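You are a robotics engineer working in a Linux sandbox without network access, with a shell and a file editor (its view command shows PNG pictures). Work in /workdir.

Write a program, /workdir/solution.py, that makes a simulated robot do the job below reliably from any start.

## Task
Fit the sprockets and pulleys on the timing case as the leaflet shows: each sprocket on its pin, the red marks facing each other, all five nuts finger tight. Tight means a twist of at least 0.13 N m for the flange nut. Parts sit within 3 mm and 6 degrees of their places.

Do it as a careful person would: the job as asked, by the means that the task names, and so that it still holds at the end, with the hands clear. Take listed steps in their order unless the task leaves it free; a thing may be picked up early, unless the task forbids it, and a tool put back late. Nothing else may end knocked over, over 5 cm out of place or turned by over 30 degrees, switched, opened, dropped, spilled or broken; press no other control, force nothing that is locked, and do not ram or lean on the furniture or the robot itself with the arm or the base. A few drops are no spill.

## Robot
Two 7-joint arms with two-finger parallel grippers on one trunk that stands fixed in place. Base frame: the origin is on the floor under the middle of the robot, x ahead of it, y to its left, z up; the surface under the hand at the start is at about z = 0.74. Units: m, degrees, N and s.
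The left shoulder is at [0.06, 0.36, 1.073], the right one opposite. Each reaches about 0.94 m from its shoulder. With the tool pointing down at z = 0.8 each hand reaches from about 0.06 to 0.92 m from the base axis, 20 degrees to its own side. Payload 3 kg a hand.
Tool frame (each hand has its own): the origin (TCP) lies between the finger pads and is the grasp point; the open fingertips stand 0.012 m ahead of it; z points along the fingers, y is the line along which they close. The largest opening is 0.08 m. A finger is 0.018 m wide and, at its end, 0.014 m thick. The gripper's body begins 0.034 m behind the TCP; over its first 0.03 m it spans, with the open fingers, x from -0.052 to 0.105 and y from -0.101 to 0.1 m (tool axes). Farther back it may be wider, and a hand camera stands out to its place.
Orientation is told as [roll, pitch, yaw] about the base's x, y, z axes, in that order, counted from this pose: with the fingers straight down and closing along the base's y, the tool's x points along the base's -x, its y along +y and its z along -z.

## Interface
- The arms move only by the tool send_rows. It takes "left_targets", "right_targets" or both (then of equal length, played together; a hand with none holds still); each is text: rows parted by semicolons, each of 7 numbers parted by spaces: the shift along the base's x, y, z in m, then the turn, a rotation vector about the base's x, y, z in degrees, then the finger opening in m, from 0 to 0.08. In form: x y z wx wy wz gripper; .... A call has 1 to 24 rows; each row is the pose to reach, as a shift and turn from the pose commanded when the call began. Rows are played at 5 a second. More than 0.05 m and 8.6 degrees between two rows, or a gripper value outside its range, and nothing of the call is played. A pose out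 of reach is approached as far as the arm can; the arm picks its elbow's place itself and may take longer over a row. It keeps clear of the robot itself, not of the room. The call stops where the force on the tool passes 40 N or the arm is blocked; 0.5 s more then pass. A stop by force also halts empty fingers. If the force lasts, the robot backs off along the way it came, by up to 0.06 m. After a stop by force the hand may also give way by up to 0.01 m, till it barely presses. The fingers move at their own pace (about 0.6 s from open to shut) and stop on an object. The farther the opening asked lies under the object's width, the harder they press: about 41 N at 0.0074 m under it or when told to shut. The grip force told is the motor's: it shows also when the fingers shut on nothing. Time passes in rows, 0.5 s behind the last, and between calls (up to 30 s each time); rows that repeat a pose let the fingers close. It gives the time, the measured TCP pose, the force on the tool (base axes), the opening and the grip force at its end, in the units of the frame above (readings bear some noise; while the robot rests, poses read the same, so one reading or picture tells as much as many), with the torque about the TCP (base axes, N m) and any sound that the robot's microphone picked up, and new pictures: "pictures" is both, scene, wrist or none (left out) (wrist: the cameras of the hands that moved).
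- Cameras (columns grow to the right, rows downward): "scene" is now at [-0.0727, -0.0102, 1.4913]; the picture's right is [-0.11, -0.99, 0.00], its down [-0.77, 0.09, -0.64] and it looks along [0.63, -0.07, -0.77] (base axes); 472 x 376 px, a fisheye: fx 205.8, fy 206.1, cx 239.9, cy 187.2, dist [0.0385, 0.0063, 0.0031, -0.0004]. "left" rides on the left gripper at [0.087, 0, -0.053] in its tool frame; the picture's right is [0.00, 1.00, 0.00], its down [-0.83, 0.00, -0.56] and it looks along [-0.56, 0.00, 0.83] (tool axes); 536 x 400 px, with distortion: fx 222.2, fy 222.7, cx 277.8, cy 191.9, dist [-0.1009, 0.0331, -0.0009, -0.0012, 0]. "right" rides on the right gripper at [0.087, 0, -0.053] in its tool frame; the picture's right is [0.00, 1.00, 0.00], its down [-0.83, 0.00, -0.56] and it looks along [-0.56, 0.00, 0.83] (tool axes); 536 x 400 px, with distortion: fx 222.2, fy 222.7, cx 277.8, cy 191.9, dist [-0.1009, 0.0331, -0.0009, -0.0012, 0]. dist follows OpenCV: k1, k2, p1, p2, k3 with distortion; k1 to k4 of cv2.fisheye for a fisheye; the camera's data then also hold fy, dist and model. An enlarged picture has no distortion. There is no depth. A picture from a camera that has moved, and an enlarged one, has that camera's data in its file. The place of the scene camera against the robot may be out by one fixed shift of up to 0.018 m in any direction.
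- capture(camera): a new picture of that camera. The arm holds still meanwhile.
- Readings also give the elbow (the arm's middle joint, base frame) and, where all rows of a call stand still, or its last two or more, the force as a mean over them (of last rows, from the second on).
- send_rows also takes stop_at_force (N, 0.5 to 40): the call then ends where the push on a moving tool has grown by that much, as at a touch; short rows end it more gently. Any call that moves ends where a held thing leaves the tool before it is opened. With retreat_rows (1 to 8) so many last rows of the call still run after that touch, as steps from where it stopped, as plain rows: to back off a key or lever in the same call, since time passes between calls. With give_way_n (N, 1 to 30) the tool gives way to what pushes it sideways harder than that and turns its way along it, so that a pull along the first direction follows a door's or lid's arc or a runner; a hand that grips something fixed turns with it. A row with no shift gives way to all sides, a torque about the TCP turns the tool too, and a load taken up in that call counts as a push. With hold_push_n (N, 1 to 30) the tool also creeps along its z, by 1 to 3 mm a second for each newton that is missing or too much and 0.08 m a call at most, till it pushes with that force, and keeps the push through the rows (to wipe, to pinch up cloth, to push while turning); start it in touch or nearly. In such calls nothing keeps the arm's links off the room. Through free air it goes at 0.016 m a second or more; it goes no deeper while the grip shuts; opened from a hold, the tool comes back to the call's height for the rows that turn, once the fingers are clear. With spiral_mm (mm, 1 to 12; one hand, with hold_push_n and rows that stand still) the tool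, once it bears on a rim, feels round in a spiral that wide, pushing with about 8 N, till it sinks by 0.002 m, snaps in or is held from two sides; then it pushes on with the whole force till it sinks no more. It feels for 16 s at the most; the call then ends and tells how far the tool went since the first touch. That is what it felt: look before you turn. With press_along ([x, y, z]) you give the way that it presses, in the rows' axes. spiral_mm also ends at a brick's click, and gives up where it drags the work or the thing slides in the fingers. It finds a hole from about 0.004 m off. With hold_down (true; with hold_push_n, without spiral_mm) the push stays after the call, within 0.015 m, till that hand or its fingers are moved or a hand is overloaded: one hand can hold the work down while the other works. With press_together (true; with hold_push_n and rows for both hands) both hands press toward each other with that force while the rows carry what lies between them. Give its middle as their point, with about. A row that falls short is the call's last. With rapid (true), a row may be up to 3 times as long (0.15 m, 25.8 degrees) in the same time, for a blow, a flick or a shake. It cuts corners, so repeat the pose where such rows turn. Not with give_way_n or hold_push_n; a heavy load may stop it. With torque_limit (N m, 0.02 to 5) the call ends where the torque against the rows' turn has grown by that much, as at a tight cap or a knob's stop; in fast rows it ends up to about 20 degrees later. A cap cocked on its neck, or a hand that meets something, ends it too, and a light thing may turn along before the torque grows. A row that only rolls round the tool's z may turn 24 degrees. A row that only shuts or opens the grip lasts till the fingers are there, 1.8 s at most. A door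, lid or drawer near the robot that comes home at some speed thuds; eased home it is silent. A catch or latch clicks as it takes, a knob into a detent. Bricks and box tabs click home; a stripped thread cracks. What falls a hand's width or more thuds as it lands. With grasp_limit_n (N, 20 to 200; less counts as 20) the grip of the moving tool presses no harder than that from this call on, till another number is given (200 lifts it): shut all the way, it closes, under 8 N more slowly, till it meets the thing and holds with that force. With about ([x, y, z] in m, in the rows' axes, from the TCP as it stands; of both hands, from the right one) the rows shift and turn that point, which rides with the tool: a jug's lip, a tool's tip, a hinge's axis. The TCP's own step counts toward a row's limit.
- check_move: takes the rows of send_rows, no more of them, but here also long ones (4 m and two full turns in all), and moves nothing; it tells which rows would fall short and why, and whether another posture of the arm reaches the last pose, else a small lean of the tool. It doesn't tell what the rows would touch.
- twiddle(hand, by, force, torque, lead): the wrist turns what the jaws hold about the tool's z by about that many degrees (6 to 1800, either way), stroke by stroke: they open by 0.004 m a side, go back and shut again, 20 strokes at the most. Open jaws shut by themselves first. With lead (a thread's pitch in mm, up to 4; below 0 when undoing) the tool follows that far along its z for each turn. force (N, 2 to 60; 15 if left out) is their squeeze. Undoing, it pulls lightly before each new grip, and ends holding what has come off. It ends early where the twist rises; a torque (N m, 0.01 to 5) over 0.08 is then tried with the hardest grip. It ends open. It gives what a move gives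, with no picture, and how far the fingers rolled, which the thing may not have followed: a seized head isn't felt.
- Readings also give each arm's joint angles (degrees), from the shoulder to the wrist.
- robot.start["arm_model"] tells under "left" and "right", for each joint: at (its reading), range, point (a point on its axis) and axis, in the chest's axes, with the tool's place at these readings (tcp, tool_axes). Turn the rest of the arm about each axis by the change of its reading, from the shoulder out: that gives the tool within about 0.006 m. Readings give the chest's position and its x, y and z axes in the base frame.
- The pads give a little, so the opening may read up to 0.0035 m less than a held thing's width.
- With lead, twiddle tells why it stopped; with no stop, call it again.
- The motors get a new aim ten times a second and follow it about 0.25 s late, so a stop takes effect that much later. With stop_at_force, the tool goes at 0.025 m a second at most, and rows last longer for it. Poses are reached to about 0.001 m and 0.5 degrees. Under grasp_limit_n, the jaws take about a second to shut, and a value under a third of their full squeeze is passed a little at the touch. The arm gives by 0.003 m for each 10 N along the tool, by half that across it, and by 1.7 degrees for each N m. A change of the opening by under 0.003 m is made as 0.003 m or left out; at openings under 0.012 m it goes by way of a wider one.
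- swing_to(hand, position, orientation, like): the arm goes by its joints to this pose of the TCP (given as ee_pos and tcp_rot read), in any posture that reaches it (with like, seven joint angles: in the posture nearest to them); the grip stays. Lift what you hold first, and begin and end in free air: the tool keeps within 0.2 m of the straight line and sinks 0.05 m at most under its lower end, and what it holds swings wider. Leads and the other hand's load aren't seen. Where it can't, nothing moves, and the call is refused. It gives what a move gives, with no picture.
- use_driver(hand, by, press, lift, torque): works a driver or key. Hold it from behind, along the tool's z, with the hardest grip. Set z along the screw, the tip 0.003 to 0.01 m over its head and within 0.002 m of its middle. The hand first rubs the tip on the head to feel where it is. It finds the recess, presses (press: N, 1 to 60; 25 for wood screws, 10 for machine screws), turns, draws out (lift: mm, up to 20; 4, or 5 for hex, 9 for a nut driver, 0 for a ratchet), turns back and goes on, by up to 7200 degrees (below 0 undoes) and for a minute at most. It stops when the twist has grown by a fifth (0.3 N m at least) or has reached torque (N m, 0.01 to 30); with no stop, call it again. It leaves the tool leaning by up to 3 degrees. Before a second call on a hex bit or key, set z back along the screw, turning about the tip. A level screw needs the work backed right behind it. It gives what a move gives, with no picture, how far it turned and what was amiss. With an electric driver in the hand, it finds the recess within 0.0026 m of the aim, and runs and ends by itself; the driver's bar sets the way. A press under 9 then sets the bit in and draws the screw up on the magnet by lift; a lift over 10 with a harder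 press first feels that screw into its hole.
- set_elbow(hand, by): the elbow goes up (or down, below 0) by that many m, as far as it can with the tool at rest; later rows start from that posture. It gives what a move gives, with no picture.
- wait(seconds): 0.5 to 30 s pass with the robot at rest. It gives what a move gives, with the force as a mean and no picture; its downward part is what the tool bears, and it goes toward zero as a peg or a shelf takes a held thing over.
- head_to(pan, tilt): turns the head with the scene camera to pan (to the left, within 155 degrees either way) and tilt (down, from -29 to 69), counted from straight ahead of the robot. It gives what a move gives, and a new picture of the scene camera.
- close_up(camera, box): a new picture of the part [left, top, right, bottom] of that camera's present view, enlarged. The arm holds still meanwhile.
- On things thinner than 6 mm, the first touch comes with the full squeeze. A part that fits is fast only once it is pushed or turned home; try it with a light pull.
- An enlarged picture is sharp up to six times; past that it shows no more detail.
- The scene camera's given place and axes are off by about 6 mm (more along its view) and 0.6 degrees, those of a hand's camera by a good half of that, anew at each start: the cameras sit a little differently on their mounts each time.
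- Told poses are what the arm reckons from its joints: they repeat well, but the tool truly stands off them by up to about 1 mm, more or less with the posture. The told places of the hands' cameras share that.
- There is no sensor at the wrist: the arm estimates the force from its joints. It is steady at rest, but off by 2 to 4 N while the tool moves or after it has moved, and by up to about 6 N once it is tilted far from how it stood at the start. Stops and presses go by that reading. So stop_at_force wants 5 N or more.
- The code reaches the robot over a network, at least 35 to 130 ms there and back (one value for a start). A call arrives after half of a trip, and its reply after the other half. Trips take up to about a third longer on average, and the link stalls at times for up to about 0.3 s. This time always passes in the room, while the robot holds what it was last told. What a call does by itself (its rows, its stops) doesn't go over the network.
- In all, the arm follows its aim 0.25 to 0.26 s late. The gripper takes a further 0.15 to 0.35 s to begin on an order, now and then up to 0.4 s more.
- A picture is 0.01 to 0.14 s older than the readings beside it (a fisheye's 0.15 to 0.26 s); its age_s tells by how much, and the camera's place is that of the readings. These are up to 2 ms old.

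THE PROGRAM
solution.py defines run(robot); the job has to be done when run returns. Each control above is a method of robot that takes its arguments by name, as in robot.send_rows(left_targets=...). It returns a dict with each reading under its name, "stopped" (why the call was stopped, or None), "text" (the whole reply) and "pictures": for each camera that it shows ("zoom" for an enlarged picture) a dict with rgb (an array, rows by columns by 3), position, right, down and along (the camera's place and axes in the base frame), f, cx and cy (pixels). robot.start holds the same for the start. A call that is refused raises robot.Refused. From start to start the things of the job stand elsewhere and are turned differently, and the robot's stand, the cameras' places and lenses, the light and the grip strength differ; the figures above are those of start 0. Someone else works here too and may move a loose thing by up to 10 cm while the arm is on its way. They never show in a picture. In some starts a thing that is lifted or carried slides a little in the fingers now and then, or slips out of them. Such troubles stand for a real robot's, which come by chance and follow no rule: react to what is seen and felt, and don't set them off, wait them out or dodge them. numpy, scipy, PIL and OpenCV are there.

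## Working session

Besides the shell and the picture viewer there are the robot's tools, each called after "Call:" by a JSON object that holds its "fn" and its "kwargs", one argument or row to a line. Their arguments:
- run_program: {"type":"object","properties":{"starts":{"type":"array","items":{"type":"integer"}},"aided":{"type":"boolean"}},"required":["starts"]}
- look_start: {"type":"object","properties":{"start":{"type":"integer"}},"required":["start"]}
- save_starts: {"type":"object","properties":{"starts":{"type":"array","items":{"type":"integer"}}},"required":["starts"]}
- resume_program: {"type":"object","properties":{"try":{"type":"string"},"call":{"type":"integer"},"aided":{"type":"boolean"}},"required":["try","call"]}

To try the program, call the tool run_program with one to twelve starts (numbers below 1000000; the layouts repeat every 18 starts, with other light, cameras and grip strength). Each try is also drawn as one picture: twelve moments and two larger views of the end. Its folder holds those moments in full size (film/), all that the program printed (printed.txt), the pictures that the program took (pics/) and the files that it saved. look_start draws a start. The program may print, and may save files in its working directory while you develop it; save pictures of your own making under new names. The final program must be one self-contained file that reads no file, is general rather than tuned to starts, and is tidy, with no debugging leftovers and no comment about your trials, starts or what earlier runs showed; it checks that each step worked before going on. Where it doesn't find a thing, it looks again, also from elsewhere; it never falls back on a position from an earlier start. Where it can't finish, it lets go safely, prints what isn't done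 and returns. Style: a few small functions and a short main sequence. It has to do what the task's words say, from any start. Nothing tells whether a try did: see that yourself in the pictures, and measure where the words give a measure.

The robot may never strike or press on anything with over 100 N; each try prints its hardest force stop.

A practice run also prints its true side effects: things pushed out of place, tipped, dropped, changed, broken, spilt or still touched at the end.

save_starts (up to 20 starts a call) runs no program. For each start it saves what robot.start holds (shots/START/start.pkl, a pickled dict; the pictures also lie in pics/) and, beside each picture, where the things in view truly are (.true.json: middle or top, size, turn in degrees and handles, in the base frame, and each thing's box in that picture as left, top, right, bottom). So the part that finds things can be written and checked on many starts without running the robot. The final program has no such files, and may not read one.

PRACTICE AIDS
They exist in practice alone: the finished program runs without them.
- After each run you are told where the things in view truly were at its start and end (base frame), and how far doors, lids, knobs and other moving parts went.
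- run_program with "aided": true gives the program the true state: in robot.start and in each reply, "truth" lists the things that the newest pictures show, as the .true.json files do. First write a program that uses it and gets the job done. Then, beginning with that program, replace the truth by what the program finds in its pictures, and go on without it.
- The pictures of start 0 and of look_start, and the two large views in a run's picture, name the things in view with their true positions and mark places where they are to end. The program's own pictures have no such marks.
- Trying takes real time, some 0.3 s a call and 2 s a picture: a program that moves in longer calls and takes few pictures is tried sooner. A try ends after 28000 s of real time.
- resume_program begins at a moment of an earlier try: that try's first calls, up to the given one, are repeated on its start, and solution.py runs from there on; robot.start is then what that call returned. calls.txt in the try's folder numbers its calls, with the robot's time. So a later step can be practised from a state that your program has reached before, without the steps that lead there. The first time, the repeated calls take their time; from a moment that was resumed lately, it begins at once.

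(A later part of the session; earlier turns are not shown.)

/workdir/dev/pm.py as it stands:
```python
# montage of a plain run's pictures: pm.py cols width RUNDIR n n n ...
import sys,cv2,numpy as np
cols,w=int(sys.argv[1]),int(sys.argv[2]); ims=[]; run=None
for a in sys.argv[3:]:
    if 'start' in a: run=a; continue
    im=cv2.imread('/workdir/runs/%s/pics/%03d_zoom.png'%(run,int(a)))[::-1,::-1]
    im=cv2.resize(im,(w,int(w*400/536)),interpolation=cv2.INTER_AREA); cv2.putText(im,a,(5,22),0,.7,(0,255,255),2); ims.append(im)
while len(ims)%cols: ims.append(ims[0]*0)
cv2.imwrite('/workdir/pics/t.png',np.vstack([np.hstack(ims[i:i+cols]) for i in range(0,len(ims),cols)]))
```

View /workdir/runs/048_start253/film.png

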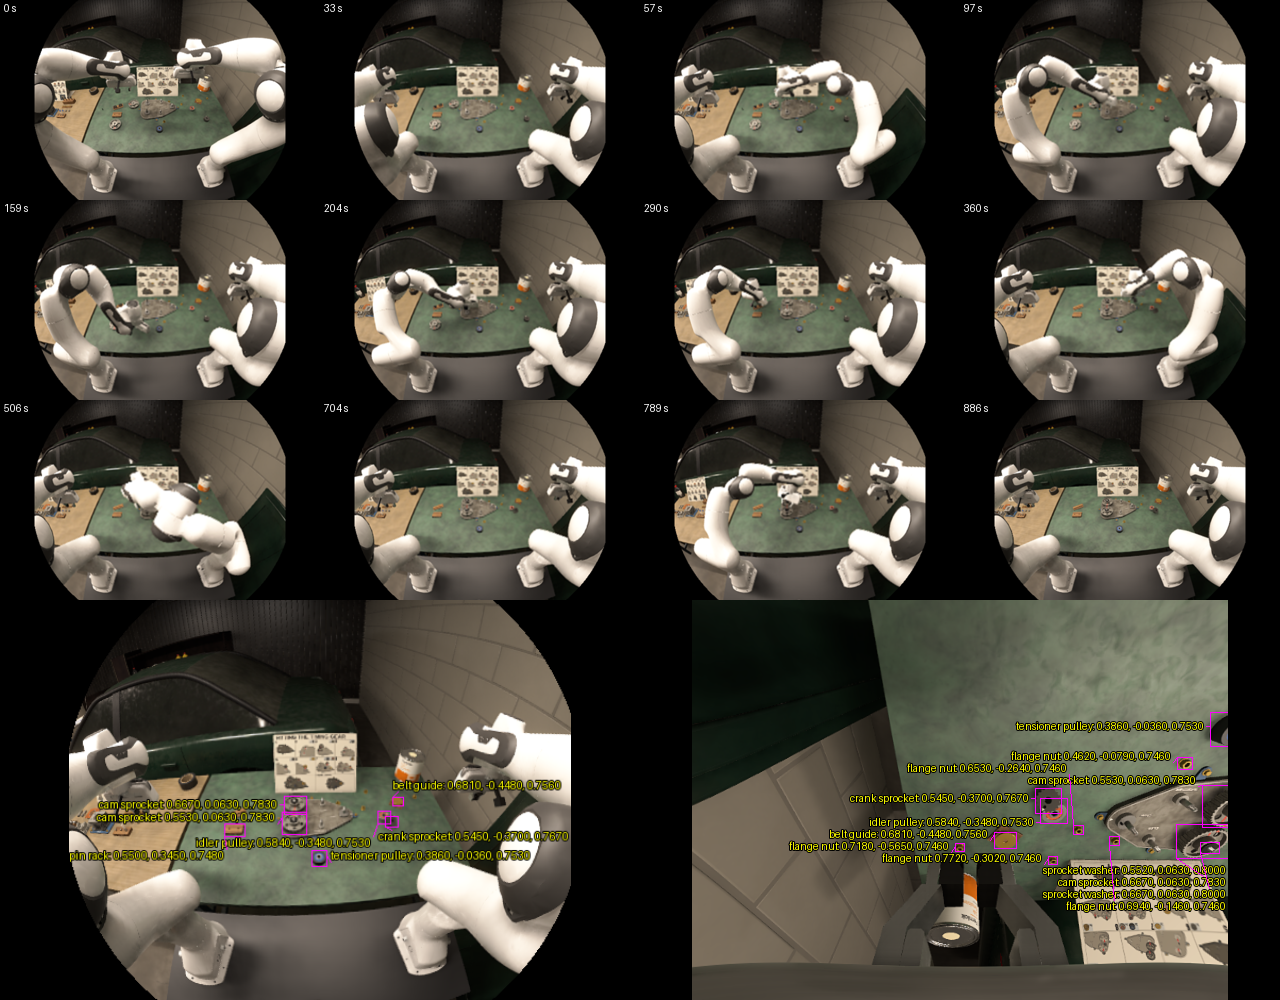

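View /workdir/runs/048_start259/film.png

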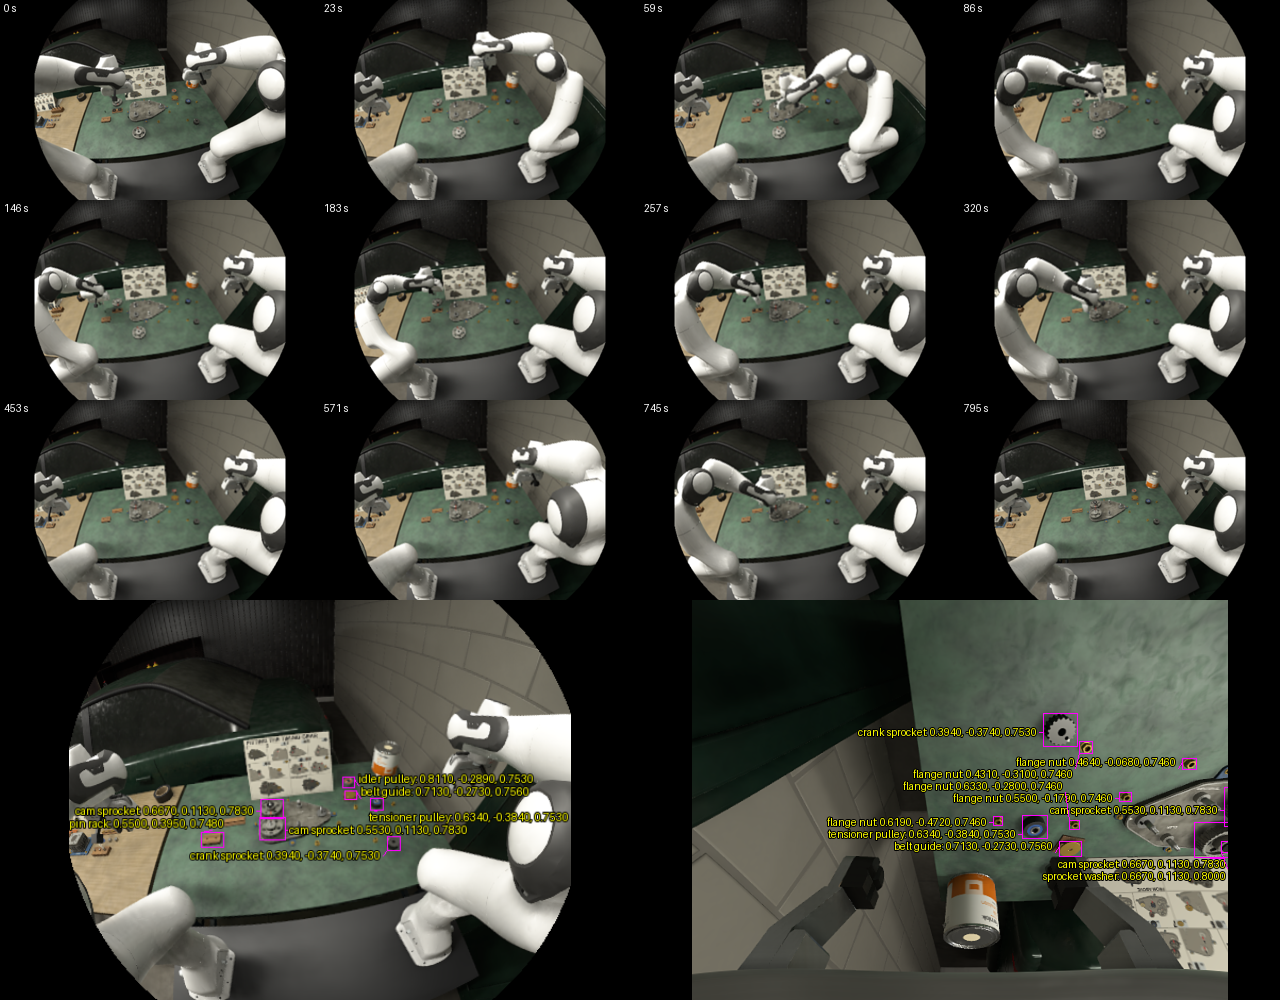

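```bash
cd /workdir; python dev/pm.py 5 384 048_start253 245 247 261 263 278 282 284 313 345 348 353 355 384 386 415 417 448 450 482 486; sed -n '225,262p' runs/048_start253/calls.txt | tr '\n' ';'; echo; sed -n '172,205p' runs/048_start259/calls.txt | tr '\n' ';'; cat dev/hooks.py; cat dev/mkresume.py mkresume.py 2>/dev/null; ls dev
```

```text
225 395.2 s send_rows;226 395.3 s close_up;227 397.8 s send_rows;228 397.9 s close_up;229 400.1 s send_rows;230 400.2 s close_up;231 401.6 s send_rows;232 402.7 s swing_to;233 405.9 s send_rows;234 406.0 s close_up;235 408.2 s send_rows;236 408.3 s close_up;237 410.7 s send_rows;238 410.8 s close_up;239 413.0 s send_rows;240 413.1 s close_up;241 422.2 s send_rows;242 426.7 s send_rows;243 426.8 s close_up;244 430.0 s send_rows;245 430.1 s close_up;246 446.7 s send_rows;247 447.9 s send_rows;248 448.7 s send_rows;249 452.5 s send_rows;250 453.8 s swing_to;251 457.1 s send_rows;252 457.2 s close_up;253 459.4 s send_rows;254 459.5 s close_up;255 461.9 s send_rows;256 462.0 s close_up;257 464.2 s send_rows;258 464.3 s close_up;259 466.6 s send_rows;260 467.9 s swing_to;261 470.6 s send_rows;262 470.7 s close_up;
172 292.7 s send_rows;173 295.5 s send_rows;174 296.9 s send_rows;175 299.5 s send_rows;176 300.6 s send_rows;177 301.8 s send_rows;178 303.6 s send_rows;179 304.6 s send_rows;180 306.1 s send_rows;181 306.9 s send_rows;182 311.3 s send_rows;183 312.6 s swing_to;184 316.6 s send_rows;185 316.8 s close_up;186 320.0 s send_rows;187 320.1 s close_up;188 325.1 s send_rows;189 325.2 s close_up;190 327.9 s send_rows;191 328.1 s close_up;192 330.3 s send_rows;193 330.4 s close_up;194 332.8 s send_rows;195 333.0 s close_up;196 335.2 s send_rows;197 335.3 s close_up;198 336.7 s send_rows;199 338.2 s swing_to;200 341.4 s send_rows;201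 341.6 s close_up;202 344.0 s send_rows;203 344.1 s close_up;204 346.5 s send_rows;205 346.6 s close_up;

# ================= development hooks
import pickle as _pk, time as _tm, traceback as _tb
np.set_printoptions(precision=2, suppress=True, linewidth=220)
_LOG = open('log.txt', 'w'); _S = dict(n=0, clock=0, calls=0, t0=_tm.time())
def log(*a): print('%7.1f %5.0f c%-4d' % (_S['clock'], _tm.time() - _S['t0'], _S['calls']), *a, file=_LOG, flush=True)
class _Proxy:
    def __init__(s, r): s.__dict__['_r'] = r
    def __getattr__(s, k):
        v = getattr(s._r, k)
        if k in ('start', 'Refused'): return v
        def f(**kw):
            r = v(**kw); _S['calls'] += 1; _S['clock'] = r.get('clock', _S['clock'])
            side = kw.get('hand') or kw.get('camera') or ('left' if 'left_targets' in kw else 'right')
            if k != 'close_up' and side + '_ee_pos' in r:
                o = {a: b for a, b in kw.items() if 'targets' not in a}
                extra = [l for l in r['text'].split('\n') if l.strip() and not l.startswith(('clock', 'left_', 'right_', 'chest', 'head pan', 'left joints', 'right joints', 'truth', 'stopped', 'stops so far'))]
                log('    ', k[:4], side[0], len(kw.get(side + '_targets', '').split(';')), np.array(r[side + '_ee_pos']) * 1e3, r[side + '_tcp_rot'], 'F', r[side + '_force'], 'T', r[side + '_torque'][2], 'g%.1f' % (r[side + '_opening'] * 1e3), 'J' + ','.join('%.0f' % j for j in r[side + '_joint angles']), o or '', ('STOP ' + r['stopped'].replace('the force on the tool changed by as much as was asked', 'touch').split('; the commanded')[0]) if r['stopped'] else '', extra or '')
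            _truth(r)
            return r
        return f
_T = {}
def _truth(r):
    t = r.get('truth')
    if not t: return
    for q in (t['things'] if isinstance(t, dict) else t):
        if 'centre' not in q: continue
        key = (q["name"], tuple(q["centre"]), q.get("tilt"), q.get("yaw") if "nut" in q["name"] or "cam" in q["name"] or "crank" in q["name"] else 0)
        if key not in _T:
            if _S['n'] > 8: log('      truth', q['name'], np.array(q['centre']) * 1e3, q.get('yaw'), 'tilt', q.get('tilt'))
            _T[key] = 1
_vi = View.__init__
def _view_init(s, hand, picture):
    _vi(s, hand, picture); s.n = _S['n']; _S['n'] += 1
    _pk.dump(dict(picture=picture, side=hand.side, pose=hand.pose, told=hand.told_mount, mount=hand.mount, case=hand.case, opening=hand.opening), open('v%03d.pkl' % s.n, 'wb'))
View.__init__ = _view_init
_al = align
def _draw(views, solids, place, v):
    for w in views:
        im = cv2.resize(w.image.astype('u1'), None, fx=2, fy=2, interpolation=cv2.INTER_CUBIC)
        for u in w.trace(solids, place(v, w))[1]: cv2.circle(im, (int(u[0] * 2 + 1), int(u[1] * 2 + 1)), 1, (255, 0, 255), -1)
        cv2.imwrite('o%03d.jpg' % w.n, im[::-1, ::-1, ::-1])
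def align(views, solids, place, guess, doubt, search=(0, 0)):
    v, share = _al(views, solids, place, guess, doubt, search)
    if len(views) > 2 or place is in_hand:
        log('  align v%03d' % views[0].n, place.__name__, len(solids), v, 'd', (v - np.array(guess, float))[:5], 'share %.2f' % share)
        if len(views) == 1 and share > _S.get(('b', views[0].n), -1): _S['b', views[0].n] = share; _draw(views, solids, place, v)
    return v, share
_rec = recognise; _R = []
def recognise(views, guess, doubt, search):
    if _R and _R[0][0][-1] is not views[-1]: _flush()
    r = _rec(views, guess, doubt, search); _R.append((views, guess, r)); return r
def _flush():
    if not _R: return
    views, guess, (share, (kind, pose)) = max(_R, key=lambda q: q[2][0]); by = {}
    for _, g, (sh, p) in _R: k = 'lean%d' % g.kind.lie[4] if g.pose[4] else '%d@%.0f' % (g.kind.lie[4], g.pose[2] // 5 * 5); by[k] = max(by.get(k, 0), round(float(sh), 2))
    log('  seen', ','.join('v%03d' % w.n for w in views), kind.name[:5], kind.lie[4], pose, 'd', (pose - guess.pose)[:3], 'share %.2f' % share, by)
    _draw(views, kind.solids, lambda v, w: np.linalg.inv(w.camera) @ frame(v) @ frame(kind.lie), pose); _R.clear()
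def _wrap(cls, name, show):
    f = getattr(cls, name)
    def g(s, *a, **k):
        try: r = f(s, *a, **k)
        except Trouble as t: log('TROUBLE in', name, t); raise
        log(name.upper(), show(s, a, r)); return r
    setattr(cls, name, g)
_wrap(Bench, 'find_parts', lambda s, a, r: ' '.join('%s(%.0f,%.0f)' % (p.kind.name[:5], *p.pose[:2]) for p in s.loose) + ' tall ' + str([(p.min(0).round(), p.max(0).round()) for p in s.tall]))
_wrap(Fitter, 'locate', lambda s, a, r: (_flush(), r is not None)[1])
_wrap(Fitter, 'choose', lambda s, a, r: '%s->%s lie %d %s %s %s take %s put %s goal %s direct %s' % (a[0].kind.name, a[0].where, r.part.kind.lie[4], r.part.pose, r.hand.side, (r.grip.side.width, r.grip.spare), r.grip.take, r.grip.put[[0, 2, 4]], r.goal, r.seat is not None))
_wrap(Fitter, 'attempt', lambda s, a, r: '%s->%s' % (a[0].kind.name, a[0].where))
_wrap(Fitter, 'is_home', lambda s, a, r: '%s %s' % (r, a[0].pose - chain(s.busy.case, a[1].pose)))
_wrap(Fitter, 'resists', lambda s, a, r: r)
_run = run
def run(robot):
    try: (globals().get('experiment') or _run)(_Proxy(robot))
    except SystemExit: log("GAVE UP")
    except Exception: log(_tb.format_exc()); print(_tb.format_exc()[-300:])
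    log('END')
# mkresume.py RUN first last : dev build that goes on with seats first..last-1 of a plain run
from replay import *
import base64,zlib
run,first,last=sys.argv[1],int(sys.argv[2]),int(sys.argv[3]); F=setup(run); st=dict(F.robot.start)
st['pictures']={k:{**v,'rgb':np.zeros_like(v['rgb'])} for k,v in st['pictures'].items()}
blob=base64.b64encode(zlib.compress(pickle.dumps((st,{h.side:(h.mount,h.case) for h in F.hands})))).decode()
open('resume.py','w').write('''

import base64 as _b, zlib as _z
_ST, _CAL = _pk.loads(_z.decompress(_b.b64decode(%r)))
class _Resumed:
    start = _ST
    def __init__(s, r): s._r = r
    def __getattr__(s, k): return getattr(s._r, k)
def experiment(robot):
    fitter = Fitter(_Resumed(robot)); r = robot.wait(seconds=0.5); _S['n'] = 9
    for h in fitter.hands: h.read(r); h.aim = h.tool; h.mount, h.case = _CAL[h.side]; h.jaws = h.opening
    fitter.bench.case = np.mean([h.case for h in fitter.hands], 0); fitter.bench.fitted = list(SEATS[:%d])
    for h in fitter.hands: fitter.park(h)
    fitter.survey()
    try:
        for seat in SEATS[%d:%d]: fitter.fit(seat)
    except Trouble as t: log('FAILED', t)
'''%(blob,first,first,last))
__pycache__
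base0.py
base1.py
build.sh
cal.py
calstudy.py
camyaw.py
col.py
det.py
det2.py
det3.py
drop.py
dropcam.py
e1.py
ed.py
err.py
exp.py
exp2.py
exp3.py
fp.py
h1.py
h2.py
h3.py
home.py
hooks.py
jj.py
leaf.py
limit.py
m1.py
m2.py
m3.py
m4.py
m5.py
main.py
main_v1.py
main_v10.py
main_v2.py
main_v3.py
main_v4.py
main_v5.py
main_v6.py
main_v7.py
main_v8.py
main_v9.py
margin.py
margin2.py
mem.py
metro.py
mkresume.py
mont.py
mos.py
off1.py
off2.py
off3.py
off4.py
off5.py
ov.py
pins.py
play.py
pm.py
r1.py
r2.py
r3.py
r4.py
r5.py
r6.py
r7.py
redo.py
replay.py
resume.py
seats.py
short.py
short0.py
st.py
story.py
surv.py
t1.py
t2.py
t3.py
t4.py
t5.py
t6.py
tr.sh
truth.py
tw.py
tw2.py
twoview.py
unused.py
upto2.py
vis.py
```

View /workdir/pics/t.png

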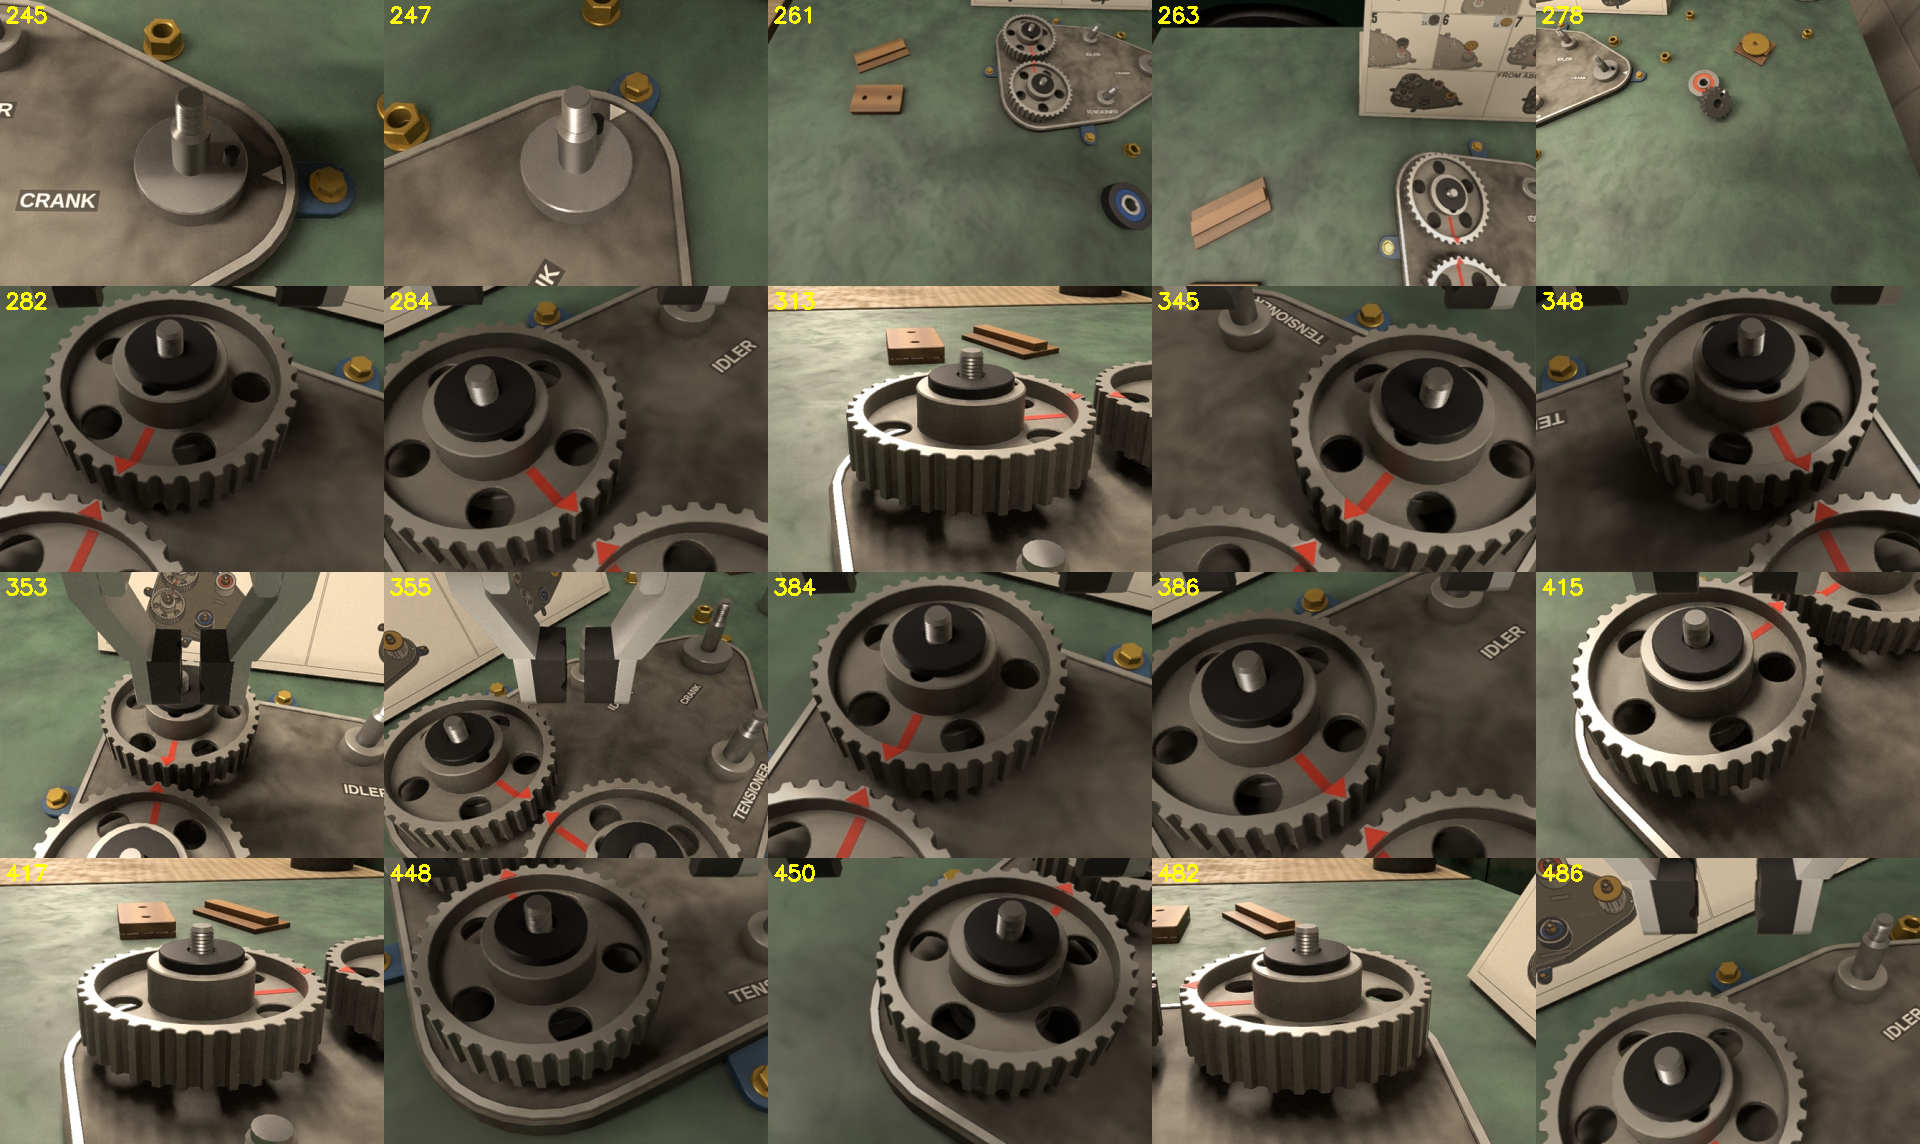

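Call:
{"fn": "save_starts", "kwargs": {
  "starts": [248,249,250,251,252,253,254,255,256,257,258,259]
}}

```text
shots/248: start.pkl, pics/000_scene.true.json, pics/000_right.true.json, pics/000_left.true.json
shots/249: start.pkl, pics/000_scene.true.json, pics/000_right.true.json, pics/000_left.true.json
shots/250: start.pkl, pics/000_scene.true.json, pics/000_right.true.json, pics/000_left.true.json
shots/251: start.pkl, pics/000_scene.true.json, pics/000_right.true.json, pics/000_left.true.json
shots/252: start.pkl, pics/000_scene.true.json, pics/000_right.true.json, pics/000_left.true.json
shots/253: start.pkl, pics/000_scene.true.json, pics/000_right.true.json, pics/000_left.true.json
shots/254: start.pkl, pics/000_scene.true.json, pics/000_right.true.json, pics/000_left.true.json
shots/255: start.pkl, pics/000_scene.true.json, pics/000_right.true.json, pics/000_left.true.json
shots/256: start.pkl, pics/000_scene.true.json, pics/000_right.true.json, pics/000_left.true.json
shots/257: start.pkl, pics/000_scene.true.json, pics/000_right.true.json, pics/000_left.true.json
shots/258: start.pkl, pics/000_scene.true.json, pics/000_right.true.json, pics/000_left.true.json
shots/259: start.pkl, pics/000_scene.true.json, pics/000_right.true.json, pics/000_left.true.json
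```

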